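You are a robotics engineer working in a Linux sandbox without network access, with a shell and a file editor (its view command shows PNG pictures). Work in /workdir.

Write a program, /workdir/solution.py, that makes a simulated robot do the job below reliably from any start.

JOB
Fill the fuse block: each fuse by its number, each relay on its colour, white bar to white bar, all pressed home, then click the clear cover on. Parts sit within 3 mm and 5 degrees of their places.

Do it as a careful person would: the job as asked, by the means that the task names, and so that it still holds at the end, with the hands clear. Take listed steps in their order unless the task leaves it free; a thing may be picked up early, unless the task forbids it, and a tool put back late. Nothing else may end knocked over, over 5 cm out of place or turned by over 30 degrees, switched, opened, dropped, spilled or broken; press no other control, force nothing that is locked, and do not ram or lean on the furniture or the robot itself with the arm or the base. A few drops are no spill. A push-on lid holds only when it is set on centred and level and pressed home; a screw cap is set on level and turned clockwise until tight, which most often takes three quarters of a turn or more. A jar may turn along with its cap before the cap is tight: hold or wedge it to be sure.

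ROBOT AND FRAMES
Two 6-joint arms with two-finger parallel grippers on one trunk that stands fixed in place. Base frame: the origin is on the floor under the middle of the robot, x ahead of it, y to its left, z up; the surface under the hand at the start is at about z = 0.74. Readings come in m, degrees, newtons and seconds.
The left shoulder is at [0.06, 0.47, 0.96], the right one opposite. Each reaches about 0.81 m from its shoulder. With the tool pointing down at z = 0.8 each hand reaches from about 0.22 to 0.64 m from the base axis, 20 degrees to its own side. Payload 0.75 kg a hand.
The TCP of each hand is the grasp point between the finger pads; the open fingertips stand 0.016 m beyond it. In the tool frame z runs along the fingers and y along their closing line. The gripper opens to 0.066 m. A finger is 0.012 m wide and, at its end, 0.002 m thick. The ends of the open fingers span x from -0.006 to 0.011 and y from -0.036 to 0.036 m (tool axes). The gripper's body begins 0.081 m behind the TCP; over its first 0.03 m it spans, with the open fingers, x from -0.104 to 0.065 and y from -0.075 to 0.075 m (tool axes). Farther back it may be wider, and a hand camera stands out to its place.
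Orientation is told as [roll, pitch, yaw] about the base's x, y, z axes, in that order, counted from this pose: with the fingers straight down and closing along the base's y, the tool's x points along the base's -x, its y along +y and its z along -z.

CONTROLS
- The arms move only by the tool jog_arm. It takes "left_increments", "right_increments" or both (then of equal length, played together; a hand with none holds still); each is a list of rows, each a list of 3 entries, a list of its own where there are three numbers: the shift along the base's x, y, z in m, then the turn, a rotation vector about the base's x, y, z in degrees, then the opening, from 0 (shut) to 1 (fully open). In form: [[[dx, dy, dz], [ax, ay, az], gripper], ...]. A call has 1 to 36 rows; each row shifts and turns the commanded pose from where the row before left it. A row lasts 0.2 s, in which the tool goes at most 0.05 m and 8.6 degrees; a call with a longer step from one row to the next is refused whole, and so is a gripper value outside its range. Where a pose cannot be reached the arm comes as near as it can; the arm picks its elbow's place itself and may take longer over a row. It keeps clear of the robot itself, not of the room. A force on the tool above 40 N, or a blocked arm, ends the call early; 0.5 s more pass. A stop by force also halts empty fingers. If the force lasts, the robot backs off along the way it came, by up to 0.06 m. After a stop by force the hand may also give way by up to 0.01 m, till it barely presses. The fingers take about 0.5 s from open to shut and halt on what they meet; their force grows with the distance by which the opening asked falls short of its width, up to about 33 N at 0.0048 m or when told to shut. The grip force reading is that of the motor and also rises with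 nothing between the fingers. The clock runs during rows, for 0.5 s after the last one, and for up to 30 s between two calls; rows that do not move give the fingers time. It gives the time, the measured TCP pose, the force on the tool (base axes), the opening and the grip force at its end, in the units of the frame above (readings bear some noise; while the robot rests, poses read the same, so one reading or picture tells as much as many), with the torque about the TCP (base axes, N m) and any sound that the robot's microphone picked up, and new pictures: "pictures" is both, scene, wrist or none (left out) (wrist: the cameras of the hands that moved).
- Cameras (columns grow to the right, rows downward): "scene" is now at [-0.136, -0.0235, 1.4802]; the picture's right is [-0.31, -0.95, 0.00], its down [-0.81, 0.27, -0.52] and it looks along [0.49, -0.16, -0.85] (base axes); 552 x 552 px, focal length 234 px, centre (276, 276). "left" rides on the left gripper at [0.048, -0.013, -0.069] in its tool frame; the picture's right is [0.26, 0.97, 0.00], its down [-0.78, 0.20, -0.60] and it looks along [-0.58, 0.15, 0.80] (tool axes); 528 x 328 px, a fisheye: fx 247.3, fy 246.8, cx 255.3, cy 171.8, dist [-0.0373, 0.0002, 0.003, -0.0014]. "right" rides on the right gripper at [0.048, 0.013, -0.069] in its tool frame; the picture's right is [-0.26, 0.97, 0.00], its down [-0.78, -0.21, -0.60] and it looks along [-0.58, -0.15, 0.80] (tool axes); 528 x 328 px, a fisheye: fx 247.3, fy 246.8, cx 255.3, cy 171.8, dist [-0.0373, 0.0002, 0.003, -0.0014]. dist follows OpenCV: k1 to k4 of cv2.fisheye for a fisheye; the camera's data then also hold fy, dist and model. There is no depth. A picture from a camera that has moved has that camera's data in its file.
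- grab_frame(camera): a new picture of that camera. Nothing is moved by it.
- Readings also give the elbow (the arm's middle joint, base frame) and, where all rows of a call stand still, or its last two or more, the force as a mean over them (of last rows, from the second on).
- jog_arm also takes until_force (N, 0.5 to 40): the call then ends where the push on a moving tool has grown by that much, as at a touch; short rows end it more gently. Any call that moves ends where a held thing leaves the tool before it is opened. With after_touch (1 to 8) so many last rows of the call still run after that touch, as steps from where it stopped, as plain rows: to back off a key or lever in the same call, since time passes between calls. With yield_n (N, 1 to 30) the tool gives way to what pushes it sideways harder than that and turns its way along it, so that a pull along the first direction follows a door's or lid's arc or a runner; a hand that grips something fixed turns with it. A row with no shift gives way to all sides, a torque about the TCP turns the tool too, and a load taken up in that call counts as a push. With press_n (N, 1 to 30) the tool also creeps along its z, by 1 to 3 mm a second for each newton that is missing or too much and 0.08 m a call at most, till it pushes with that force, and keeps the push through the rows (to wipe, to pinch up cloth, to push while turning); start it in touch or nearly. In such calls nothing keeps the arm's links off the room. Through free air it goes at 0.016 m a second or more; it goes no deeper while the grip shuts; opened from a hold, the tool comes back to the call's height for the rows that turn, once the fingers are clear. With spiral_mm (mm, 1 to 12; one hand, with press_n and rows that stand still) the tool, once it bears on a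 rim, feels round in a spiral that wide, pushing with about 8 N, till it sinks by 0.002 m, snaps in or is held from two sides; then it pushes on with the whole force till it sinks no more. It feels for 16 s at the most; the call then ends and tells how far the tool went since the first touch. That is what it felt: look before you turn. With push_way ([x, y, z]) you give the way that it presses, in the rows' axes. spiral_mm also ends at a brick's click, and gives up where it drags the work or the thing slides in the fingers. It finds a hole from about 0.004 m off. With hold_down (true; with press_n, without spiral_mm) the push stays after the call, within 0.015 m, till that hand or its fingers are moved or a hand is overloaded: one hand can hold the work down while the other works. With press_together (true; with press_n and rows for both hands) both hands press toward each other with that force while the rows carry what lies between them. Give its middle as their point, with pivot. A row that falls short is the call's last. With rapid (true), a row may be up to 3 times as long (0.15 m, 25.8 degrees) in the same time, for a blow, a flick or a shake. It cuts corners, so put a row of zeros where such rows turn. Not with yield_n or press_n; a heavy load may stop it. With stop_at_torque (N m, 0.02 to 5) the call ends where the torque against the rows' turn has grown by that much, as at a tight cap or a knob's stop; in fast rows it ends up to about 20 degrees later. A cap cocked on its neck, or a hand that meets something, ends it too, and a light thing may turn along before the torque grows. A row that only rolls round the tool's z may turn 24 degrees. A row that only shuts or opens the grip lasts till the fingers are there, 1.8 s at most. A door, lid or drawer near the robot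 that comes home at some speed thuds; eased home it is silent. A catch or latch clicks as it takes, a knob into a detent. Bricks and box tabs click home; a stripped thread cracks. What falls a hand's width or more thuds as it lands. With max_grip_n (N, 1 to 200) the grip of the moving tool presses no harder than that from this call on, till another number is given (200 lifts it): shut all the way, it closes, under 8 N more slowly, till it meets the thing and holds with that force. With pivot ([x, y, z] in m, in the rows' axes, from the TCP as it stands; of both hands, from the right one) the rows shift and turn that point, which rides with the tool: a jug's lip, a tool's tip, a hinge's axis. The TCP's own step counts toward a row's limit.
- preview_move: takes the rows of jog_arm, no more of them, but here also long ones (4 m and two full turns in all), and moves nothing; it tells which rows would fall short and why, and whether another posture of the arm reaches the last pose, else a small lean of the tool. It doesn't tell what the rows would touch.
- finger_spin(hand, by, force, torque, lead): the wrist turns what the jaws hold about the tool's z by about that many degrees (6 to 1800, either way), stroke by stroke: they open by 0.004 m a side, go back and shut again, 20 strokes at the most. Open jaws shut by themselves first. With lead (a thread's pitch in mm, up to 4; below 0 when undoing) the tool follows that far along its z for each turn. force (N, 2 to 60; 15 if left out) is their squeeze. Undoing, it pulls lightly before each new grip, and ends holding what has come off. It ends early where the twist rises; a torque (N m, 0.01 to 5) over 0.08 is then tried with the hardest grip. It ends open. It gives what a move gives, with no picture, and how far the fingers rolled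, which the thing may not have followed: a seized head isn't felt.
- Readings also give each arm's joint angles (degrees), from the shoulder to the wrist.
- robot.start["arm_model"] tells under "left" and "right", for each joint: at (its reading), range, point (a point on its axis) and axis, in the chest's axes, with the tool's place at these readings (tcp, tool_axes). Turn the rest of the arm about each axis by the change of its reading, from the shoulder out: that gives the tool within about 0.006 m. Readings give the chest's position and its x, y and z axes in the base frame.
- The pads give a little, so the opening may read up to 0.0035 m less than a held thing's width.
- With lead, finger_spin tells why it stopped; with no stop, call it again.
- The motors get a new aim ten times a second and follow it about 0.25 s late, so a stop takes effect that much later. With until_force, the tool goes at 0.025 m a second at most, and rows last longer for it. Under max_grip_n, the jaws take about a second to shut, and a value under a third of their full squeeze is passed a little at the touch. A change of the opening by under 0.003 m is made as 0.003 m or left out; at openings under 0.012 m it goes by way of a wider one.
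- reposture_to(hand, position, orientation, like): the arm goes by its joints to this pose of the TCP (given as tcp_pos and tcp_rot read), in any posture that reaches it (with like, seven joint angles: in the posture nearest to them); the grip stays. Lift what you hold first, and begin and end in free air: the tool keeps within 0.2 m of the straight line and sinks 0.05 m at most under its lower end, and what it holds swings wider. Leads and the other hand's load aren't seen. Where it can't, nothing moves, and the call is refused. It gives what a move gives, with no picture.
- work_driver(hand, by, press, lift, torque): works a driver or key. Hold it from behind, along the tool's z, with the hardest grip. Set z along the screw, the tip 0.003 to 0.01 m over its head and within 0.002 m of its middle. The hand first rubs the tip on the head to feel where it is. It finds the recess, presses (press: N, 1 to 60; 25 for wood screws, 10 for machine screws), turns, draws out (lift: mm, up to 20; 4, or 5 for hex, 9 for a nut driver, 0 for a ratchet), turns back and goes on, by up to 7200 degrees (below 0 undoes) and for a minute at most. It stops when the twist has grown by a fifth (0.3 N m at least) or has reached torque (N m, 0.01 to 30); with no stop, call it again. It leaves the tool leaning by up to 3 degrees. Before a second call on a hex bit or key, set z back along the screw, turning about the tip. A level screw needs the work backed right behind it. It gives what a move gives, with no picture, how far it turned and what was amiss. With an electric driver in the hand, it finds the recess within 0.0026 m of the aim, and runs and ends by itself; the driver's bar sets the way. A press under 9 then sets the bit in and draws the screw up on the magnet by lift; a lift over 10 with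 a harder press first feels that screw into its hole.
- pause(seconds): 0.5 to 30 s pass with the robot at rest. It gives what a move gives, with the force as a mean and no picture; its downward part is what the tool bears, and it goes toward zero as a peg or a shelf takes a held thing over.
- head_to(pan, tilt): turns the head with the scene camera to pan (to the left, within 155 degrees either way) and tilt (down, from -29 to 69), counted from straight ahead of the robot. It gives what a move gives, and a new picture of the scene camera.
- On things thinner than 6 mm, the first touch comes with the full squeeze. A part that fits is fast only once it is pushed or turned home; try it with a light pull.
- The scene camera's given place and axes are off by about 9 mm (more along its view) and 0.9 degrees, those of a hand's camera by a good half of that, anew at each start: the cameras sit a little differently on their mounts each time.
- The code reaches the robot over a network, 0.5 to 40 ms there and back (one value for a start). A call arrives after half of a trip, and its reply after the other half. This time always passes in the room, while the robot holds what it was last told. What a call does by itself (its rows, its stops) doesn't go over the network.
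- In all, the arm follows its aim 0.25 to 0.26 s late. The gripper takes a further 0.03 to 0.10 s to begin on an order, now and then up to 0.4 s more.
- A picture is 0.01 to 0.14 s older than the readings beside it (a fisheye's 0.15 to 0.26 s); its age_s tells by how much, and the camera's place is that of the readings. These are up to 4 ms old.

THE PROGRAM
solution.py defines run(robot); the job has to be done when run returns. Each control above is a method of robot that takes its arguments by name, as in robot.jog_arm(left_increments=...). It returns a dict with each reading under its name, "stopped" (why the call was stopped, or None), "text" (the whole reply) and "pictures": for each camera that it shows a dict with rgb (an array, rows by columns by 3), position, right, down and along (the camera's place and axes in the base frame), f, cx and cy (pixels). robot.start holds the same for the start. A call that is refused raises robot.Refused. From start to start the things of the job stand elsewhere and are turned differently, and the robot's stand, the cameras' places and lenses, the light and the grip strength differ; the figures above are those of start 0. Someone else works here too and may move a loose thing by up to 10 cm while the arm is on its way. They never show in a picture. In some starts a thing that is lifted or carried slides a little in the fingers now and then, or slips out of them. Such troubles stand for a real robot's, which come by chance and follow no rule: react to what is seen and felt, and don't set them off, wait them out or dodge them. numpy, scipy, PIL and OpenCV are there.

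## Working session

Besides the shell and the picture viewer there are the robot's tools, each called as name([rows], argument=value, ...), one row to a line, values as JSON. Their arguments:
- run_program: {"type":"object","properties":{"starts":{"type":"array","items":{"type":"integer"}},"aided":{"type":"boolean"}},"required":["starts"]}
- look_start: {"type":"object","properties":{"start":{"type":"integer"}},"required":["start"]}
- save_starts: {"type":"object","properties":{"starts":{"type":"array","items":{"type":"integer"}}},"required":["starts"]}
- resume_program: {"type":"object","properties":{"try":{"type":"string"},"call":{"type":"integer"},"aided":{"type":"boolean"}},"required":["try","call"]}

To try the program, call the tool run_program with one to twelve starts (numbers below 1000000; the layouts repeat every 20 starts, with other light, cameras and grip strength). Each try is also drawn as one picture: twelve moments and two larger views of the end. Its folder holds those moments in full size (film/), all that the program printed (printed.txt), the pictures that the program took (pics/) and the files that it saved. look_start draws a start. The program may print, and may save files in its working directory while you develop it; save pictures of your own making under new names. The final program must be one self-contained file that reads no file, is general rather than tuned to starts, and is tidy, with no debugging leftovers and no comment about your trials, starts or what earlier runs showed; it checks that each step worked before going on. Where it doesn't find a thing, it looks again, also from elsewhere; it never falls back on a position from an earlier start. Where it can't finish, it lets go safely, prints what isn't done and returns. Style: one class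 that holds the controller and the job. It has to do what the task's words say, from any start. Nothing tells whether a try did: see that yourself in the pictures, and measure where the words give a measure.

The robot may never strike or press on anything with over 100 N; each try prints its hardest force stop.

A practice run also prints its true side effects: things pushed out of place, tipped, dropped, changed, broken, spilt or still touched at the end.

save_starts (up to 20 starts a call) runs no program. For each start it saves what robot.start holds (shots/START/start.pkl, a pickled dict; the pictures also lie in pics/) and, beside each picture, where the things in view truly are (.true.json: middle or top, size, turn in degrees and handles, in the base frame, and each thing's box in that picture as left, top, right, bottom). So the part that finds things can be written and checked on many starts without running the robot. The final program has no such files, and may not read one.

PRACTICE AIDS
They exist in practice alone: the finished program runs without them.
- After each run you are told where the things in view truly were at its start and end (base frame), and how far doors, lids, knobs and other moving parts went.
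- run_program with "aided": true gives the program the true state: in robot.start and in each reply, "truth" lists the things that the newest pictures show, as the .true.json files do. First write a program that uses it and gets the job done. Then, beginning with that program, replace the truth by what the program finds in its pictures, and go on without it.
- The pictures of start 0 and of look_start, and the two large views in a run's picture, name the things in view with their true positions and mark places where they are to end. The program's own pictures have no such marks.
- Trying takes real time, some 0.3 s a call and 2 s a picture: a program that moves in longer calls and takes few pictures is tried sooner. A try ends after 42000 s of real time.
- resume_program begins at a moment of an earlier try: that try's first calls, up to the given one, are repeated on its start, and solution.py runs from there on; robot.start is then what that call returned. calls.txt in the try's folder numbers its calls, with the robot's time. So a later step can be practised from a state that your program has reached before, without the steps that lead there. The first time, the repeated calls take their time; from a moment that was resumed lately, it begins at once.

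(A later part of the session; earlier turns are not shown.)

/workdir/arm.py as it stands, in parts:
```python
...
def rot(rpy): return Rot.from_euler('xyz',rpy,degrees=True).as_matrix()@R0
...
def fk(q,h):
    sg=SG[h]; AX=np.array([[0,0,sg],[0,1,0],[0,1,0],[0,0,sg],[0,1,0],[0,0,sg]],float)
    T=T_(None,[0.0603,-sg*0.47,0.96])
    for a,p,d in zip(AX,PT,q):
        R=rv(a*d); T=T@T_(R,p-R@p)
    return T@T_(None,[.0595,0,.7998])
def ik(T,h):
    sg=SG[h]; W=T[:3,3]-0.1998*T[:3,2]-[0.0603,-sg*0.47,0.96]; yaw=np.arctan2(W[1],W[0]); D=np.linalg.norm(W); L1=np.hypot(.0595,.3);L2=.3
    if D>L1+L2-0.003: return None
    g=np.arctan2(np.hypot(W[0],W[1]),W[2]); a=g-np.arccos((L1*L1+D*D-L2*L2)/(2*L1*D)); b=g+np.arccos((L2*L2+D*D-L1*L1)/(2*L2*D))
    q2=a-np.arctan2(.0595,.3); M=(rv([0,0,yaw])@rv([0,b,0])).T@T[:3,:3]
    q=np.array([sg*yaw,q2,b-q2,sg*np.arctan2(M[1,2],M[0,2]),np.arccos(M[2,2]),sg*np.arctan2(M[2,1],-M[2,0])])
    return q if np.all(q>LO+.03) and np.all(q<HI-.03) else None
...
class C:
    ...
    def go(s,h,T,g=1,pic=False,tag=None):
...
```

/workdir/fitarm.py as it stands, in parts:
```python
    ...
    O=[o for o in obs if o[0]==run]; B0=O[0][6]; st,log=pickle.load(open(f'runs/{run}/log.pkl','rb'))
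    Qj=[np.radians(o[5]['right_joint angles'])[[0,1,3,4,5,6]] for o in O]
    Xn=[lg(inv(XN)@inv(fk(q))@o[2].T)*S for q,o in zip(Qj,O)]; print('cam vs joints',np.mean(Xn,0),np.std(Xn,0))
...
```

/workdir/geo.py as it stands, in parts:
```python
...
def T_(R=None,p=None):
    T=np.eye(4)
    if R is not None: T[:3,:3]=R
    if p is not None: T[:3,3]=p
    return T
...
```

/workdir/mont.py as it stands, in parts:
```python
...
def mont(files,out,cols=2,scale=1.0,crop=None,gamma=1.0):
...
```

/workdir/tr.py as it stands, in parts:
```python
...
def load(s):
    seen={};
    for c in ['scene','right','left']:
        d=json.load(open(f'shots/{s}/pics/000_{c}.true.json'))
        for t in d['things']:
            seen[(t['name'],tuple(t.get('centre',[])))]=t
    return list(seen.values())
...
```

```bash
cd /workdir; cat solution.py tr.py mont.py fitfing.py rackgeo.py; python3 tr.py; ls start0/pics; python3 -c "
import tr,json
for t in tr.load(0): print(t)"
```

```text
import sys,pickle; sys.path.insert(0,'/workdir')
from arm import *
import tr,os
def run(robot):
    c=C(robot); s=int(os.getcwd().split('start')[-1]); cwd=os.getcwd(); os.chdir('/workdir'); TR=tr.load(s%20); os.chdir(cwd)
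    b=[t for t in TR if t['name']=='fuse block'][0]; B=np.array(b['centre'])
    bd=[t for t in TR if t['name']=='blue work board']; W=np.array(bd[0]['centre']) if bd else B-[.004,0,0]
    def view(h,P,yaw,pitch,dist,tag,lift=0):
        R=rot([0,pitch,yaw]); X=xn(h); p=np.array(P)-R@(X[:3,3]+X[:3,2]*dist)
        if p[2]<.82 or (p[0]<.25 and p[2]<.87): p[2]=.87 if p[0]<.25 else .82
        T=T_(R,p)
        if ik(T,h) is None: return False
        if c.cmd[h][2,3]<.88:
            U=c.cmd[h].copy(); U[2,3]=.88
            if ik(U,h) is not None: c.go(h,U)
        c.go(h,T,pic=True,tag=tag); return True
    c.go('left',T_(rot([0,0,0]),[.3,.3,.95]))
    for dx,dy,yaw,pitch,dist in[(0,0,0,15,.22),(0.02,.03,0,0,.18),(0,-.03,60,30,.18),(0,0,-60,20,.2),(0,0,140,10,.2)]:
        view('right',[B[0]+dx,B[1]+dy,.786],yaw,pitch,dist,'block')
    cv=[t for t in TR if 'cover' in t['name']][0]['centre']
    for yaw,pitch in((0,20),(70,10),(-70,10)): view('right',[cv[0],cv[1],.81],yaw,pitch,.19,'cover')
    c.go('right',T_(rot([0,0,0]),[.33,B[1],.92]))
    for dx,dy,yaw,pitch in[(0,.17,0,15),(.1,.17,0,15),(.05,.2,70,0),(-.03,.2,70,0),(.0,.3,70,0),(.1,.15,150,10)]:
        view('right',[W[0]+dx,W[1]+dy,.76],yaw,pitch,.22,'survey')
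    c.go('right',T_(rot([0,0,0]),[.33,-.45,.95]))
    for dx,dy,yaw,pitch in[(-.02,.44,0,20),(-.02,.32,0,20),(-.02,.2,0,20),(.09,.2,0,10),(.09,.32,0,10),(.09,.44,0,10),(.03,.3,-70,10),(.03,.15,-70,0),(.03,.35,-150,10),(.03,.35,70,20)]:
        view('left',[W[0]+dx,W[1]+dy,.75],yaw,pitch,.24,'survey')
    for t in TR:
        if('amp fuse' in t['name'] or 'cube relay' in t['name']) and (t['tilt'] or (t['yaw']+5)%90>10):
            for yaw in(20,-70,-170,100):
                view('left',t['centre'],yaw,0,.18,t['name'])
    pickle.dump((robot.start,c.log,TR),open('log.pkl','wb'))
import json,glob,numpy as np
def load(s):
    seen={};
    for c in ['scene','right','left']:
        d=json.load(open(f'shots/{s}/pics/000_{c}.true.json'))
        for t in d['things']:
            seen[(t['name'],tuple(t.get('centre',[])))]=t
    return list(seen.values())
if __name__=='__main__':
  for s in range(20):
    T=load(s)
    b=[t for t in T if t['name']=='fuse block'][0]
    print('==',s,'block',b['centre'][:2],b['yaw'], 'n',sum('amp fuse' in t['name'] for t in T),sum('cube relay' in t['name'] for t in T))
    for t in T:
        if 'amp fuse' in t['name'] or 'cube relay' in t['name'] or 'cover' in t['name']:
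            c=np.array(t['centre'])-np.array(b['centre'])
            if t['tilt']==0 and abs((t['yaw']-b['yaw']+45)%90-45)<2 and 'cover' not in t['name']: 
                continue
            print('    %s rel(%.3f %.3f) abs %s yaw %d tilt %d %s'%(t['name'].split()[0]+' '+t['name'].split()[-1],c[0],c[1],t['centre'],t['yaw'],t['tilt'],t['foot_top_z']))
import cv2,numpy as np,sys,os
def mont(files,out,cols=2,scale=1.0,crop=None,gamma=1.0):
    ims=[]
    for f in files:
        im=cv2.imread(f) if isinstance(f,str) else f
        if crop: im=im[crop[1]:crop[3],crop[0]:crop[2]]
        if gamma!=1: im=(255*(im/255.)**gamma).astype(np.uint8)
        im=cv2.resize(im,None,fx=scale,fy=scale,interpolation=cv2.INTER_CUBIC)
        if isinstance(f,str): cv2.putText(im,os.path.basename(f)[:-4],(3,14),0,0.5,(255,255,255),1)
        ims.append(im)
    H=max(i.shape[0] for i in ims);W=max(i.shape[1] for i in ims)
    ims=[cv2.copyMakeBorder(i,0,H-i.shape[0],0,W-i.shape[1],0) for i in ims]
    while len(ims)%cols: ims.append(np.zeros_like(ims[0]))
    cv2.imwrite(out,np.vstack([np.hstack(ims[i:i+cols]) for i in range(0,len(ims),cols)]))
if __name__=='__main__':
    d=sys.argv[1]; mont([f'{d}/pics/{n}.png' for n in sys.argv[4:]],'v/m.png',int(sys.argv[2]),float(sys.argv[3]))
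from fitarm import *
from blk import logim
FP=dict(t0=1.5,k=0.3,xa=6.,ka=0.25,xb=-3.,kb=0.22,ki=0.04,y0=0.,zt=16.)
def fedges(p,w,C):
    P=[];D=[];I=[];ID=[]
    for s in(-1,1):
        def V(a,b,d): return np.array([(p['xa']+p['ka']*d) if a else (p['xb']-p['kb']*d), s*(w*500+p['y0']+p['ki']*d*(1-b)+(p['t0']+p['k']*d)*b),p['zt']-d])/1000
        Nf={('x',1):[1,0,p['ka']],('x',0):[-1,0,p['kb']],('y',0):[0,-s,-p['ki']],('y',1):[0,s,p['k']]}
        for a in(0,1):
            for b in(0,1):
                n1,n2=np.array(Nf['x',a]),np.array(Nf['y',b]); v=C-V(a,b,10)
                vis=(n1@v>0)!=(n2@v>0)
                for d in np.arange(2,36,1.5): P.append(V(a,b,d));D.append(V(a,b,d+1)-V(a,b,d));I.append(-(n1+n2));ID.append(vis)
        v=C-V(0,0,0); n2=np.array([0,0,1.])
        for b in(0,1):
            n1=np.array(Nf['y',b])
            for t in(.25,.4,.6,.75): P.append(V(0,b,0)*t+V(1,b,0)*(1-t));D.append([.001,0,0]);I.append(-(n1+n2));ID.append((n1@v>0)!=(n2@v>0))
    return np.array(P),np.array(D),np.array(I,float),np.array(ID)
def fsearch(cam,L,X,E,rad):
    P,D,I,vis=E; T=inv(X); uv=cam.proj(ap(T,P)); t=cam.proj(ap(T,P+D*.1))-uv; t/=np.linalg.norm(t,axis=1,keepdims=True)
    n=np.c_[-t[:,1],t[:,0]]; n*=-np.sign(((cam.proj(ap(T,P+I*1e-4))-uv)*n).sum(1))[:,None]
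    s=np.arange(-rad-1,rad+1.01,.5); m=(uv[:,None]+n[:,None]*s[None,:,None]).astype(np.float32)
    pr=cv2.remap(L,m[...,0],m[...,1],cv2.INTER_LINEAR); g=pr[:,2:]-pr[:,:-2]; s=s[1:-1]
    i=np.clip(g.argmax(1),1,len(s)-2); r=np.arange(len(P)); y0,y1,y2=g[r,i-1],g[r,i],g[r,i+1]
    d=s[i]+0.5*np.clip(0.5*(y0-y2)/np.minimum(y0-2*y1+y2,-1e-6),-1,1)
    return uv+n*d[:,None],n,vis&(y1>4)
if __name__=='__main__':
  data=[];X0=[]
  for j,run in enumerate(['005_start1','005_start5','005_start10']):
    st,log=pickle.load(open(f'runs/{run}/log.pkl','rb')); cam=Cam(st['pictures']['right'])
    data.append((j,0.066,np.mean([l[3]['pictures']['right']['rgb'][...,0].astype(np.float32) for l in log[1:53]],0)))
    for l in log[-9:-2]: data.append((j,l[3]['right_grip_width'],cv2.GaussianBlur(l[3]['pictures']['right']['rgb'][...,0].astype(np.float32),(0,0),.6)))
  X0=np.array([[2.84,-1.41,0.58,0.15,0.33,0.34],[2.01,2.88,-3.47,0.09,0.75,-1.2],[1.99,3.34,-9.98,-0.34,-0.2,0.55]])
  keys=list(FP); x=np.r_[[FP[k] for k in keys],X0.ravel()]
  for rad in(14,10,8,5,3,2,2):
    p=dict(zip(keys,x)); M=[]
    for j,w,L in data:
        X=XN@ex(x[9+6*j:15+6*j]/S); M.append(fsearch(cam,L,X,fedges(p,w,X[:3,3]),rad))
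    def res(x):
        p=dict(zip(keys,x)); r=[]
        for (j,w,L),(m,n,ok) in zip(data,M):
            X=XN@ex(x[9+6*j:15+6*j]/S); P=fedges(p,w,X[:3,3])[0]; r.append(((cam.proj(ap(inv(X),P))-m)*n).sum(1)[ok])
        return np.r_[np.concatenate(r),(x[9:].reshape(3,6)-X0).ravel()*np.tile([10,10,3,40,40,20],3)]
    f=least_squares(res,x,loss='soft_l1',f_scale=rad/4,max_nfev=6); x=f.x
  print(dict(zip(keys,np.round(x[:9],3))),np.median(np.abs(f.fun)));print(x[9:].reshape(3,6))
  ims=[]
  for k in(0,20):
    j,w,L=data[k]; X=XN@ex(x[9+6*j:15+6*j]/S); E=fedges(dict(zip(keys,x)),w,X[:3,3]); im=cv2.resize(np.clip(L*1.5,0,255).astype(np.uint8)[90:230,110:430],None,fx=4,fy=4,interpolation=cv2.INTER_CUBIC); im=cv2.cvtColor(im,8)
    for u,v in zip(cam.proj(ap(inv(X),E[0])),E[3]): cv2.circle(im,tuple(((u-[110,90]+.5)*4).astype(int)),1,(0,0,255) if v else (0,255,0),-1)
    ims.append(im)
  cv2.imwrite('v/m.png',np.vstack(ims))
import blk,pickle
from arm import *
from scipy.optimize import least_squares
p=dict(blk.PAR); p.update({'sdx': 5.8, 'sw': 2.36, 'sl': 30.22, 'sly': 8.12, 'slL': 9.65, 'slW': 2.35, 'ry': 22.68, 'fo': 19.66, 'fi': 14.37, 'bw': 11.81, 'by': -16.72, 'bh': 5.0, 'p1': 8.33, 'p2': 8.6, 'p2y': 0.14, 'p3': -7.89, 'pL': 8.07, 'pW': 2.2, 'rp': 45.03, 'ftop': 19.5, 'fbot': -14.36, 'fiy': 14.63})
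E=blk.edges(p)
st,log,TR=pickle.load(open('runs/007_start25/log.pkl','rb'))
b=[t for t in TR if t['name']=='fuse block'][0]; B0=T_(rz(b['yaw']),np.array(b['centre'])+[0,0,0.017])@T_(None,[0,0.007,0])
L=[l for l in log if l[2] and l[0]=='right']; O=[]
Q=lambda l: ik(Cam(l[3]['pictures']['right']).T@inv(xn('right')),'right')
for l in L[:5]:
    cam=Cam(l[3]['pictures']['right']); T=blk.acquire(cam,inv(cam.T)@B0); T,_=blk.refine(cam,T,E); O.append((Q(l),T))
S=np.array([1000]*3+[57.3*3]*3)
cp=lambda x,q: fk(q+x[:6],'right')@xn('right')@ex(x[6:12])
Bf=lambda x: B0@T_(rv([0,0,x[14]]),[x[12],x[13],0])
f=least_squares(lambda x:np.r_[np.concatenate([lg(inv(Bf(x))@cp(x,q)@T)*S for q,T in O]),x*[10,10,10,10,10,10,80,80,80,40,40,40,30,30,30]],np.zeros(15)); x=f.x
print(np.std(f.fun[:30])); B=Bf(x); ims=[]
for k,z in((8,-.020),(12,-.020),(8,-.034)):
    cam=Cam(L[k][3]['pictures']['right'])
    im=rect(cam,inv(cp(x,Q(L[k])))@B,-0.37,-0.06,-0.125,0.11,z,0.0004)[...,::-1].copy()
    for xx in range(-360,-60,20): cv2.putText(im,str(xx),(int((xx+370)*2.5)-14,15),0,0.4,(255,255,255),1); cv2.line(im,(int((xx+370)*2.5),18),(int((xx+370)*2.5),28),(255,255,255))
    for y in range(-120,101,20): cv2.putText(im,str(y),(10,int((110-y)*2.5)+4),0,0.4,(255,255,255),1); cv2.line(im,(0,int((110-y)*2.5)),(8,int((110-y)*2.5)),(255,255,255))
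    ims.append(im)
cam=Cam(L[10][3]['pictures']['right']); ims.append(cv2.resize(cam.rgb[...,::-1],ims[0].shape[1::-1]))
cv2.imwrite('v/m.png',np.vstack([np.hstack(ims[:2]),np.hstack(ims[2:])]))
== 0 block [0.336, -0.255] -89.0 n 6 4
    grey relay rel(0.115 0.155) abs [0.451, -0.1, 0.754] yaw -27 tilt 90 [0.74, 0.768]
    green relay rel(0.076 0.391) abs [0.412, 0.136, 0.754] yaw -30 tilt 90 [0.74, 0.768]
    thirty fuse rel(-0.078 0.378) abs [0.258, 0.123, 0.744] yaw -95 tilt 88 [0.739, 0.749]
    sixty fuse rel(-0.086 0.448) abs [0.25, 0.193, 0.744] yaw 113 tilt 88 [0.739, 0.749]
    clear cover rel(0.006 -0.248) abs [0.342, -0.503, 0.784] yaw -99 tilt 0 [0.752, 0.816]
== 1 block [0.285, -0.193] -89.0 n 6 4
    green relay rel(0.063 0.370) abs [0.348, 0.177, 0.759] yaw 120 tilt 90 [0.74, 0.778]
    thirty fuse rel(-0.076 0.368) abs [0.209, 0.175, 0.744] yaw 93 tilt 88 [0.739, 0.749]
    sixty fuse rel(0.063 0.458) abs [0.348, 0.265, 0.744] yaw 17 tilt 88 [0.739, 0.749]
    clear cover rel(0.000 -0.237) abs [0.285, -0.43, 0.784] yaw -89 tilt 0 [0.752, 0.816]
== 2 block [0.288, -0.208] -90.0 n 6 4
    green relay rel(0.079 0.319) abs [0.367, 0.111, 0.766] yaw -138 tilt 90 [0.752, 0.78]
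    thirty fuse rel(0.096 0.401) abs [0.384, 0.193, 0.744] yaw -176 tilt 88 [0.739, 0.749]
    twenty fuse rel(-0.034 0.149) abs [0.254, -0.059, 0.771] yaw 41 tilt 0 [0.754, 0.788]
    clear cover rel(-0.002 -0.237) abs [0.286, -0.445, 0.784] yaw -90 tilt 0 [0.752, 0.816]
== 3 block [0.388, -0.202] -89.0 n 6 4
    green relay rel(0.035 0.415) abs [0.423, 0.213, 0.754] yaw 95 tilt 90 [0.74, 0.768]
    thirty fuse rel(-0.036 0.320) abs [0.352, 0.118, 0.77] yaw -3 tilt 2 [0.753, 0.788]
    sixty fuse rel(0.089 0.411) abs [0.477, 0.209, 0.744] yaw -61 tilt 88 [0.739, 0.749]
    clear cover rel(0.001 -0.237) abs [0.389, -0.439, 0.784] yaw -89 tilt 0 [0.752, 0.816]
== 4 block [0.349, -0.161] -89.0 n 6 4
    blue relay rel(0.108 0.328) abs [0.457, 0.167, 0.761] yaw 44 tilt 119 [0.74, 0.783]
    grey relay rel(0.124 0.117) abs [0.473, -0.044, 0.754] yaw -2 tilt 90 [0.74, 0.768]
    green relay rel(0.027 0.372) abs [0.376, 0.211, 0.754] yaw 132 tilt 90 [0.74, 0.768]
    brown relay rel(0.079 0.173) abs [0.428, 0.012, 0.766] yaw 3 tilt 90 [0.752, 0.78]
    sixty fuse rel(-0.077 0.386) abs [0.272, 0.225, 0.744] yaw 98 tilt 88 [0.739, 0.749]
    clear cover rel(-0.001 -0.252) abs [0.348, -0.413, 0.784] yaw 84 tilt 0 [0.752, 0.816]
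== 5 block [0.349, -0.31] -90.0 n 6 4
    blue relay rel(0.062 0.353) abs [0.411, 0.043, 0.763] yaw 90 tilt 110 [0.74, 0.787]
    grey relay rel(0.112 0.144) abs [0.461, -0.166, 0.754] yaw 115 tilt 90 [0.74, 0.768]
    green relay rel(0.088 0.395) abs [0.437, 0.085, 0.754] yaw -53 tilt 90 [0.74, 0.768]
    sixty fuse rel(-0.032 0.388) abs [0.317, 0.078, 0.744] yaw 137 tilt 88 [0.739, 0.749]
    clear cover rel(-0.003 -0.237) abs [0.346, -0.547, 0.784] yaw -90 tilt 0 [0.752, 0.816]
== 6 block [0.284, -0.209] -91.0 n 6 4
    green relay rel(0.063 0.383) abs [0.347, 0.174, 0.758] yaw 113 tilt 180 [0.74, 0.777]
    thirty fuse rel(-0.058 0.353) abs [0.226, 0.144, 0.752] yaw 90 tilt 87 [0.739, 0.765]
    sixty fuse rel(-0.037 0.450) abs [0.247, 0.241, 0.744] yaw -46 tilt 88 [0.739, 0.749]
    forty fuse rel(-0.010 0.282) abs [0.274, 0.073, 0.756] yaw 87 tilt 88 [0.751, 0.761]
    clear cover rel(0.019 -0.240) abs [0.303, -0.449, 0.784] yaw 174 tilt 0 [0.752, 0.816]
== 7 block [0.346, -0.125] -91.0 n 6 4
    grey relay rel(0.138 0.101) abs [0.484, -0.024, 0.754] yaw 8 tilt 90 [0.74, 0.768]
    green relay rel(0.117 0.312) abs [0.463, 0.187, 0.759] yaw 11 tilt 59 [0.734, 0.784]
    sixty fuse rel(-0.009 0.327) abs [0.337, 0.202, 0.756] yaw -71 tilt 88 [0.751, 0.761]
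    clear cover rel(-0.007 -0.236) abs [0.339, -0.361, 0.784] yaw -91 tilt 0 [0.752, 0.816]
== 8 block [0.287, -0.245] -91.0 n 6 4
    grey relay rel(0.141 0.161) abs [0.428, -0.084, 0.754] yaw -38 tilt 90 [0.74, 0.768]
    green relay rel(0.062 0.402) abs [0.349, 0.157, 0.754] yaw 73 tilt 90 [0.74, 0.768]
    thirty fuse rel(-0.020 0.346) abs [0.267, 0.101, 0.756] yaw 89 tilt 88 [0.751, 0.761]
    clear cover rel(-0.009 -0.237) abs [0.278, -0.482, 0.784] yaw -91 tilt 0 [0.752, 0.816]
== 9 block [0.296, -0.159] -91.0 n 6 4
    blue relay rel(0.082 0.294) abs [0.378, 0.135, 0.766] yaw -25 tilt 90 [0.752, 0.78]
    grey relay rel(0.089 0.143) abs [0.385, -0.016, 0.766] yaw -10 tilt 90 [0.752, 0.78]
    green relay rel(0.064 0.362) abs [0.36, 0.203, 0.754] yaw -158 tilt 90 [0.74, 0.768]
    brown relay rel(0.085 0.204) abs [0.381, 0.045, 0.766] yaw -112 tilt 90 [0.752, 0.78]
    thirty fuse rel(0.029 0.439) abs [0.325, 0.28, 0.744] yaw 8 tilt 88 [0.739, 0.749]
    clear cover rel(-0.006 -0.237) abs [0.29, -0.396, 0.784] yaw -91 tilt 0 [0.752, 0.816]
== 10 block [0.352, -0.14] -90.0 n 6 4
    blue relay rel(0.090 0.308) abs [0.442, 0.168, 0.766] yaw 25 tilt 90 [0.752, 0.78]
    green relay rel(0.034 0.388) abs [0.386, 0.248, 0.754] yaw 22 tilt 90 [0.74, 0.768]
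    brown relay rel(0.083 0.190) abs [0.435, 0.05, 0.766] yaw 15 tilt 90 [0.752, 0.78]
    sixty fuse rel(-0.084 0.409) abs [0.268, 0.269, 0.744] yaw -79 tilt 88 [0.739, 0.749]
    clear cover rel(-0.004 -0.237) abs [0.348, -0.377, 0.784] yaw -90 tilt 0 [0.752, 0.816]
== 11 block [0.34, -0.121] -89.0 n 6 4
    grey relay rel(0.138 0.101) abs [0.478, -0.02, 0.754] yaw -118 tilt 90 [0.74, 0.768]
    green relay rel(0.086 0.374) abs [0.426, 0.253, 0.758] yaw 80 tilt 180 [0.74, 0.777]
    sixty fuse rel(-0.033 0.347) abs [0.307, 0.226, 0.756] yaw 57 tilt 88 [0.751, 0.761]
    clear cover rel(0.000 -0.237) abs [0.34, -0.358, 0.784] yaw -89 tilt 0 [0.752, 0.816]
== 12 block [0.408, -0.259] 97.0 n 6 4
    blue relay rel(0.020 0.297) abs [0.428, 0.038, 0.772] yaw -89 tilt 0 [0.754, 0.791]
    grey relay rel(0.130 0.125) abs [0.538, -0.134, 0.754] yaw -121 tilt 90 [0.74, 0.768]
    green relay rel(0.068 0.378) abs [0.476, 0.119, 0.766] yaw 56 tilt 90 [0.752, 0.78]
    brown relay rel(0.066 0.246) abs [0.474, -0.013, 0.766] yaw -28 tilt 90 [0.752, 0.78]
    thirty fuse rel(-0.074 0.318) abs [0.334, 0.059, 0.771] yaw -89 tilt 0 [0.753, 0.788]
    twenty fuse rel(-0.073 0.256) abs [0.335, -0.003, 0.771] yaw -89 tilt 0 [0.753, 0.788]
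    fifty fuse rel(-0.073 0.225) abs [0.335, -0.034, 0.771] yaw -89 tilt 0 [0.753, 0.788]
    sixty fuse rel(-0.057 0.392) abs [0.351, 0.133, 0.751] yaw 88 tilt 79 [0.737, 0.765]
    twenty fuse rel(-0.072 0.194) abs [0.336, -0.065, 0.771] yaw -89 tilt 0 [0.753, 0.788]
    forty fuse rel(-0.074 0.287) abs [0.334, 0.028, 0.771] yaw -89 tilt 0 [0.753, 0.788]
    clear cover rel(-0.016 -0.243) abs [0.392, -0.502, 0.784] yaw 92 tilt 0 [0.752, 0.816]
== 13 block [0.43, -0.132] -78.0 n 6 4
    blue relay rel(0.012 0.282) abs [0.442, 0.15, 0.772] yaw -90 tilt 0 [0.754, 0.791]
    grey relay rel(0.094 0.200) abs [0.524, 0.068, 0.754] yaw -63 tilt 90 [0.74, 0.768]
    green relay rel(0.083 0.370) abs [0.513, 0.238, 0.761] yaw -22 tilt 119 [0.74, 0.783]
    brown relay rel(0.012 0.232) abs [0.442, 0.1, 0.772] yaw 180 tilt 0 [0.754, 0.791]
    thirty fuse rel(-0.081 0.305) abs [0.349, 0.173, 0.771] yaw -90 tilt 0 [0.753, 0.788]
    twenty fuse rel(-0.041 0.233) abs [0.389, 0.101, 0.756] yaw 76 tilt 88 [0.751, 0.761]
    fifty fuse rel(-0.037 0.163) abs [0.393, 0.031, 0.756] yaw 64 tilt 88 [0.751, 0.761]
    sixty fuse rel(-0.081 0.336) abs [0.349, 0.204, 0.771] yaw -90 tilt 0 [0.753, 0.788]
    twenty fuse rel(-0.082 0.181) abs [0.348, 0.049, 0.771] yaw -90 tilt 0 [0.753, 0.788]
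    forty fuse rel(-0.082 0.274) abs [0.348, 0.142, 0.771] yaw -90 tilt 0 [0.753, 0.788]
    clear cover rel(-0.024 -0.264) abs [0.406, -0.396, 0.784] yaw -81 tilt 0 [0.752, 0.816]
== 14 block [0.352, -0.14] -90.0 n 6 4
    grey relay rel(0.097 0.152) abs [0.449, 0.012, 0.766] yaw -12 tilt 90 [0.752, 0.78]
    green relay rel(0.052 0.370) abs [0.404, 0.23, 0.759] yaw 121 tilt 90 [0.74, 0.777]
    thirty fuse rel(-0.057 0.344) abs [0.295, 0.204, 0.756] yaw 3 tilt 88 [0.751, 0.761]
    sixty fuse rel(-0.094 0.419) abs [0.258, 0.279, 0.744] yaw 13 tilt 88 [0.739, 0.749]
    clear cover rel(-0.004 -0.237) abs [0.348, -0.377, 0.784] yaw -90 tilt 0 [0.752, 0.816]
== 15 block [0.338, -0.159] -89.0 n 6 4
    green relay rel(0.092 0.404) abs [0.43, 0.245, 0.754] yaw 127 tilt 90 [0.74, 0.768]
    thirty fuse rel(-0.077 0.393) abs [0.261, 0.234, 0.744] yaw 175 tilt 88 [0.739, 0.749]
    twenty fuse rel(-0.032 0.125) abs [0.306, -0.034, 0.756] yaw -1 tilt 88 [0.751, 0.761]
    clear cover rel(0.023 -0.234) abs [0.361, -0.393, 0.784] yaw -116 tilt 0 [0.752, 0.816]
== 16 block [0.351, -0.143] -90.0 n 6 4
    green relay rel(0.113 0.324) abs [0.464, 0.181, 0.758] yaw 2 tilt 57 [0.734, 0.781]
    thirty fuse rel(-0.023 0.348) abs [0.328, 0.205, 0.755] yaw 93 tilt 102 [0.74, 0.77]
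    sixty fuse rel(-0.061 0.350) abs [0.29, 0.207, 0.753] yaw 92 tilt 83 [0.738, 0.767]
    forty fuse rel(-0.012 0.277) abs [0.339, 0.134, 0.756] yaw 3 tilt 88 [0.751, 0.761]
    clear cover rel(-0.003 -0.237) abs [0.348, -0.38, 0.784] yaw -90 tilt 0 [0.752, 0.816]
== 17 block [0.391, -0.153] -94.0 n 6 4
    blue relay rel(0.037 0.301) abs [0.428, 0.148, 0.772] yaw -89 tilt 0 [0.754, 0.791]
    grey relay rel(0.039 0.201) abs [0.43, 0.048, 0.772] yaw -89 tilt 0 [0.754, 0.791]
    green relay rel(0.036 0.351) abs [0.427, 0.198, 0.772] yaw 1 tilt 0 [0.754, 0.791]
    brown relay rel(0.038 0.251) abs [0.429, 0.098, 0.772] yaw -179 tilt 0 [0.754, 0.791]
    thirty fuse rel(-0.039 0.393) abs [0.352, 0.24, 0.753] yaw 89 tilt 93 [0.74, 0.766]
    twenty fuse rel(-0.012 0.251) abs [0.379, 0.098, 0.756] yaw 118 tilt 88 [0.751, 0.761]
    fifty fuse rel(-0.009 0.196) abs [0.382, 0.043, 0.756] yaw -175 tilt 88 [0.751, 0.761]
    sixty fuse rel(-0.058 0.353) abs [0.333, 0.2, 0.771] yaw -89 tilt 0 [0.753, 0.788]
    twenty fuse rel(-0.055 0.198) abs [0.336, 0.045, 0.771] yaw -89 tilt 0 [0.753, 0.788]
    forty fuse rel(-0.057 0.291) abs [0.334, 0.138, 0.771] yaw -89 tilt 0 [0.753, 0.788]
    clear cover rel(0.032 -0.243) abs [0.423, -0.396, 0.784] yaw -5 tilt 0 [0.752, 0.816]
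== 18 block [0.346, -0.16] -88.0 n 6 4
    grey relay rel(0.122 0.157) abs [0.468, -0.003, 0.754] yaw 159 tilt 90 [0.74, 0.768]
    green relay rel(0.078 0.341) abs [0.424, 0.181, 0.766] yaw 13 tilt 90 [0.752, 0.78]
    brown relay rel(0.077 0.187) abs [0.423, 0.027, 0.766] yaw 7 tilt 90 [0.752, 0.78]
    sixty fuse rel(-0.018 0.428) abs [0.328, 0.268, 0.744] yaw -33 tilt 88 [0.739, 0.749]
    clear cover rel(0.022 -0.249) abs [0.368, -0.409, 0.784] yaw -73 tilt 0 [0.752, 0.816]
== 19 block [0.352, -0.19] -90.0 n 6 4
    grey relay rel(0.132 0.130) abs [0.484, -0.06, 0.754] yaw 51 tilt 90 [0.74, 0.768]
    green relay rel(0.096 0.373) abs [0.448, 0.183, 0.754] yaw -94 tilt 90 [0.74, 0.768]
    thirty fuse rel(-0.027 0.359) abs [0.325, 0.169, 0.751] yaw 53 tilt 104 [0.74, 0.762]
    sixty fuse rel(-0.052 0.378) abs [0.3, 0.188, 0.744] yaw -28 tilt 88 [0.739, 0.749]
    clear cover rel(0.024 -0.234) abs [0.376, -0.424, 0.784] yaw -109 tilt 0 [0.752, 0.816]
000_left.json
000_left.png
000_right.json
000_right.png
000_scene.json
000_scene.png
{'name': 'fuse block', 'centre': [0.336, -0.255, 0.769], 'size': [0.22, 0.122, 0.034], 'yaw': -89.0, 'tilt': 0, 'foot_top_z': [0.752, 0.786], 'box': [-8, -53, 157, 112]}
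{'name': 'blue cube relay', 'centre': [0.374, 0.004, 0.772], 'size': [0.028, 0.028, 0.037], 'yaw': -89.0, 'tilt': 0, 'foot_top_z': [0.754, 0.791], 'box': [216, 55, 247, 90]}
{'name': 'grey cube relay', 'centre': [0.451, -0.1, 0.754], 'size': [0.028, 0.028, 0.037], 'yaw': -27.0, 'tilt': 90, 'foot_top_z': [0.74, 0.768], 'box': [135, 97, 164, 112]}
{'name': 'green cube relay', 'centre': [0.412, 0.136, 0.754], 'size': [0.028, 0.028, 0.037], 'yaw': -30.0, 'tilt': 90, 'foot_top_z': [0.74, 0.768], 'box': [314, 95, 350, 131]}
{'name': 'brown cube relay', 'centre': [0.375, -0.046, 0.772], 'size': [0.028, 0.028, 0.037], 'yaw': -179.0, 'tilt': 0, 'foot_top_z': [0.754, 0.791], 'box': [168, 49, 202, 85]}
{'name': 'thirty amp fuse', 'centre': [0.258, 0.123, 0.744], 'size': [0.009, 0.029, 0.034], 'yaw': -95.0, 'tilt': 88, 'foot_top_z': [0.739, 0.749], 'box': [334, -16, 379, 20]}
{'name': 'twenty amp fuse', 'centre': [0.28, -0.037, 0.771], 'size': [0.009, 0.029, 0.034], 'yaw': -89.0, 'tilt': 0, 'foot_top_z': [0.753, 0.788], 'box': [198, -32, 215, -2]}
{'name': 'fifty amp fuse', 'centre': [0.281, -0.068, 0.771], 'size': [0.009, 0.029, 0.034], 'yaw': -89.0, 'tilt': 0, 'foot_top_z': [0.753, 0.788], 'box': [164, -33, 189, -2]}
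{'name': 'sixty amp fuse', 'centre': [0.25, 0.193, 0.744], 'size': [0.009, 0.029, 0.034], 'yaw': 113.0, 'tilt': 88, 'foot_top_z': [0.739, 0.749], 'box': [384, 0, 421, 36]}
{'name': 'twenty amp fuse', 'centre': [0.282, -0.099, 0.771], 'size': [0.009, 0.029, 0.034], 'yaw': -89.0, 'tilt': 0, 'foot_top_z': [0.753, 0.788], 'box': [133, -33, 164, 1]}
{'name': 'forty amp fuse', 'centre': [0.28, -0.006, 0.771], 'size': [0.009, 0.029, 0.034], 'yaw': -89.0, 'tilt': 0, 'foot_top_z': [0.753, 0.788], 'box': [230, -28, 245, 0]}
{'name': 'clear fuse cover', 'centre': [0.342, -0.503, 0.784], 'size': [0.187, 0.091, 0.064], 'yaw': -99.0, 'tilt': 0, 'foot_top_z': [0.752, 0.816], 'handles': [[0.342, -0.503, 0.808]], 'box': [-3, 46, 17, 88]}
{'name': 'sponge', 'centre': [0.515, -0.01, 0.756], 'corners': [[0.564, 0.012, 0.743], [0.476, 0.027, 0.743], [0.466, -0.032, 0.757], [0.554, -0.047, 0.769]], 'top_z': 0.772, 'box': [181, 123, 241, 196]}
{'name': 'blue work board', 'centre': [0.332, -0.255, 0.753], 'size': [0.69, 0.2, 0.026], 'yaw': -89.0, 'tilt': 0, 'foot_top_z': [0.74, 0.766], 'box': [-12, -83, 360, 143]}
{'name': 'spliced wire with shrink sleeve', 'centre': [0.522, -0.125, 0.743], 'size': [0.14, 0.006, 0.006], 'yaw': -76.0, 'tilt': 0, 'foot_top_z': [0.74, 0.746]}
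{'name': 'lithium cell', 'centre': [0.502, -0.25, 0.749], 'size': [0.065, 0.018, 0.018], 'yaw': -78.0, 'tilt': 0, 'foot_top_z': [0.74, 0.758], 'box': [59, 126, 79, 133]}
```

View /workdir/start0/pics/000_scene.png

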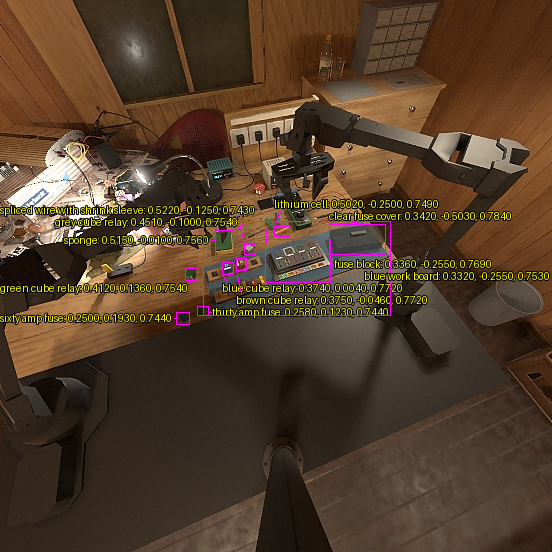

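```bash
cd /workdir; cat > stiff.py <<'E'
from arm import *
import pickle
def jac(q,h):
    T=fk(q,h); J=[]
    for e in np.eye(6):
        U=fk(q+e*1e-6,h); J.append(np.r_[U[:3,3]-T[:3,3],Rot.from_matrix(U[:3,:3]@T[:3,:3].T).as_rotvec()]/1e-6)
    return np.array(J).T
import matplotlib; matplotlib.use('Agg'); import matplotlib.pyplot as plt
fig,ax=plt.subplots(2,6,figsize=(18,6))
for s in (21,22,24,25,26):
  st,log,TR=pickle.load(open(f'runs/007_start{s}/log.pkl','rb'))
  for hi,h in enumerate(('right','left')):
    E=[];Tq=[]
    for hh,T,tag,r in log:
        if hh!=h or tag is None: continue
        q=np.radians(r[h+'_joint angles'])[[0,1,3,4,5,6]]; qc=ik(T,h)
        E.append(qc-q); Tq.append(-jac(q,h).T@np.r_[r[h+'_contact_force'],r[h+'_moment']])
    E=np.array(E);Tq=np.array(Tq)
    print(s,h,np.round([np.polyfit(E[:,j],Tq[:,j],1)[0] for j in range(6)],1))
    for j in range(6): ax[hi,j].plot(np.degrees(E[:,j]),Tq[:,j],'.')
plt.tight_layout(); plt.savefig('v/m.png',dpi=70)
E
python3 stiff.py
```

```text
Traceback (most recent call last):
  File "/workdir/stiff.py", line 8, in <module>
    import matplotlib; matplotlib.use('Agg'); import matplotlib.pyplot as plt
    ^^^^^^^^^^^^^^^^^
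ModuleNotFoundError: No module named 'matplotlib'
```

```bash
cd /workdir; cat > plot.py <<'E'
import numpy as np,cv2
CL=[(200,60,0),(0,120,255),(0,160,0),(0,0,220),(160,0,160),(90,90,90),(160,160,0),(0,0,0)]
def panel(series,title='',W=300,H=220,line=False,lim=None):
    im=np.full((H,W,3),255,np.uint8); X=np.concatenate([np.asarray(s[0],float) for s in series]);Y=np.concatenate([np.asarray(s[1],float) for s in series])
    x0,x1,y0,y1=lim or (X.min(),X.max()+1e-9,Y.min(),Y.max()+1e-9)
    f=lambda x,y:(int(10+(x-x0)/(x1-x0)*(W-20)),int(H-18-(y-y0)/(y1-y0)*(H-36)))
    if x0<0<x1: cv2.line(im,f(0,y0),f(0,y1),(200,200,200))
    if y0<0<y1: cv2.line(im,f(x0,0),f(x1,0),(200,200,200))
    for k,(xs,ys) in enumerate(series):
        P=[f(x,y) for x,y in zip(xs,ys)]
        for p in P: cv2.circle(im,p,2,CL[k%8],-1)
        if line: cv2.polylines(im,[np.array(P)],False,CL[k%8])
    cv2.putText(im,'%s y[%.3g,%.3g]'%(title,y0,y1),(3,12),0,.4,(0,0,0));cv2.putText(im,'x[%.3g,%.3g]'%(x0,x1),(3,H-4),0,.4,(0,0,0)); cv2.rectangle(im,(0,0),(W-1,H-1),(0,0,0))
    return im
def grid(ims,cols,out='v/m.png'):
    while len(ims)%cols: ims.append(np.zeros_like(ims[0]))
    cv2.imwrite(out,np.vstack([np.hstack(ims[i:i+cols]) for i in range(0,len(ims),cols)]))
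E
python3 - <<'E'
s=open('stiff.py').read()
s=s.replace("import matplotlib; matplotlib.use('Agg'); import matplotlib.pyplot as plt\nfig,ax=plt.subplots(2,6,figsize=(18,6))","from plot import *\nD={}")
s=s.replace("for j in range(6): ax[hi,j].plot(np.degrees(E[:,j]),Tq[:,j],'.')","for j in range(6): D.setdefault((hi,j),[]).append((np.degrees(E[:,j]),Tq[:,j]))")
s=s.replace("plt.tight_layout(); plt.savefig('v/m.png',dpi=70)","grid([panel(D[k],str(k),230,200) for k in sorted(D)],6)")
open('stiff.py','w').write(s)
E
python3 stiff.py
```

```text
21 right [ 14.8   2.1 126.6   4.8 -69.2  -4.6]
21 left [ 0.5 10.4 78.4  7.5 -0.2 -1.2]
22 right [  0.5  -7.4 113.5   4.8 -73.6  -3.3]
22 left [  8.3 -13.9  39.2   8.6  -1.8  -1.4]
24 right [-11.1  -2.8  19.2   5.9 -31.9  -4.7]
24 left [ 12.  -13.5  73.    6.4 -14.1  -0.9]
25 right [ 29.   10.8 129.5   7.4 -26.3  -3.1]
25 left [-15.9  11.2 -21.4   8.3  26.2  -0.9]
26 right [ -0.5  -2.5 138.7  10.4 -70.2  -3. ]
26 left [-9.2  0.3 56.7  6.3 -7.3 -1.3]
```

View /workdir/v/m.png

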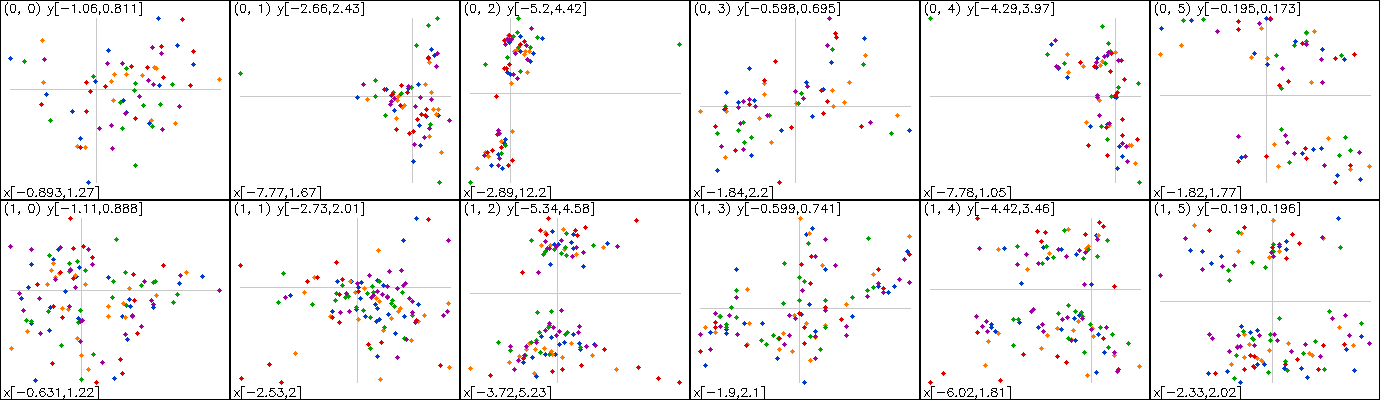

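```bash
cd /workdir; python3 - <<'E'
import pickle,numpy as np
from mont import mont
st,log,TR=pickle.load(open('runs/007_start24/log.pkl','rb'))
L=[l for l in log if l[2]]
print([(i,l[0][0],l[2]) for i,l in enumerate(L)])
mont([L[i][3]['pictures'][L[i][0]]['rgb'][...,::-1].copy() for i in (8,15,18,24)],'v/m.png',2,1.5)
E
```

```text
[(0, 'r', 'block'), (1, 'r', 'block'), (2, 'r', 'block'), (3, 'r', 'block'), (4, 'r', 'block'), (5, 'r', 'cover'), (6, 'r', 'cover'), (7, 'r', 'cover'), (8, 'r', 'survey'), (9, 'r', 'survey'), (10, 'r', 'survey'), (11, 'r', 'survey'), (12, 'r', 'survey'), (13, 'l', 'survey'), (14, 'l', 'survey'), (15, 'l', 'survey'), (16, 'l', 'survey'), (17, 'l', 'survey'), (18, 'l', 'survey'), (19, 'l', 'survey'), (20, 'l', 'survey'), (21, 'l', 'survey'), (22, 'l', 'survey'), (23, 'l', 'blue cube relay'), (24, 'l', 'blue cube relay'), (25, 'l', 'blue cube relay'), (26, 'l', 'blue cube relay'), (27, 'l', 'green cube relay'), (28, 'l', 'green cube relay'), (29, 'l', 'green cube relay'), (30, 'l', 'green cube relay'), (31, 'l', 'brown cube relay'), (32, 'l', 'brown cube relay'), (33, 'l', 'sixty amp fuse'), (34, 'l', 'sixty amp fuse'), (35, 'l', 'sixty amp fuse'), (36, 'l', 'sixty amp fuse')]
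```

View /workdir/v/m.png

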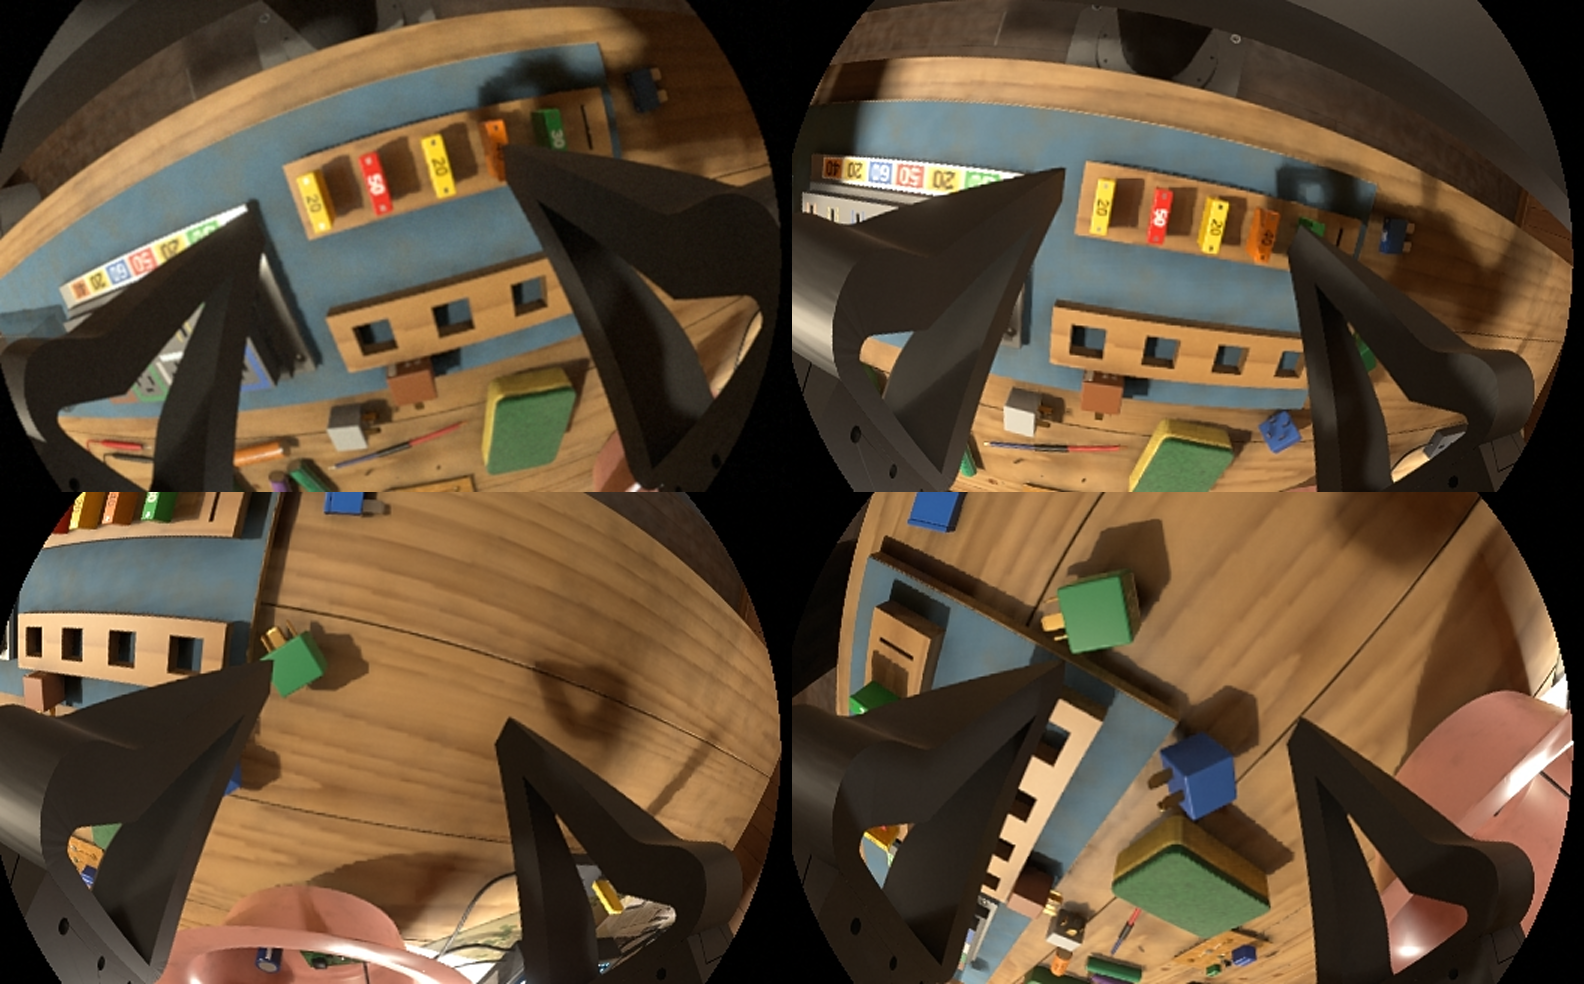

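```bash
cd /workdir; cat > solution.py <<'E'
import sys,pickle; sys.path.insert(0,'/workdir')
from arm import *
def run(robot):
    c=C(robot); h='right'; out={}
    T0=T_(rot([0,0,0]),[.33,-.25,.86]); c.go(h,T0,g=0); q0=ik(T0,h)
    def step(T,tag,still=0,**kw):
        a=c.cmd[h]; rows=[[list(T[:3,3]-a[:3,3]),list(np.degrees(Rot.from_matrix(T[:3,:3]@a[:3,:3].T).as_rotvec())),0]]+[[[0,0,0],[0,0,0],0]]*still
        r=robot.jog_arm(right_increments=rows,**kw); c.cmd[h]=T; c.last=r; out.setdefault(tag,[]).append((T,r)); return r
    for d in np.r_[np.arange(0,2.5,.2),np.arange(2.4,-2.5,-.2),np.arange(-2.4,1,.2)]:
        step(fk(q0+np.radians(d)*np.array([1,1,-1,1,1,1]),h),'tri')
    for k in range(6): step(c.cmd[h],'creep',still=3)
    rng=np.random.default_rng(0)
    for k in range(40): step(fk(q0+np.radians(rng.uniform(-2,2,6)),h),'rand')
    b=[t for t in robot.start['truth'] if t['name']=='fuse block'][0]['centre']
    T0=T_(rot([0,0,0]),[b[0]-.075,b[1]-.02,.86]); c.go(h,T0,g=0)
    T0=T_(rot([0,0,0]),[b[0]-.075,b[1]-.02,.80]); c.go(h,T0,g=0)
    for dz in np.r_[np.arange(0,.06,.002),np.arange(.06,-.001,-.004)]:
        r=step(T_(None,[0,0,-dz])@T0,'press')
        if r['stopped']: print(dz,r['text']); break
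    for k in range(3): step(c.cmd[h],'after')
    for k in range(10): step(T_(None,[0,0,.004])@c.cmd[h],'after')
    pickle.dump(out,open('log.pkl','wb'))
E
```

```text
(no output)
```

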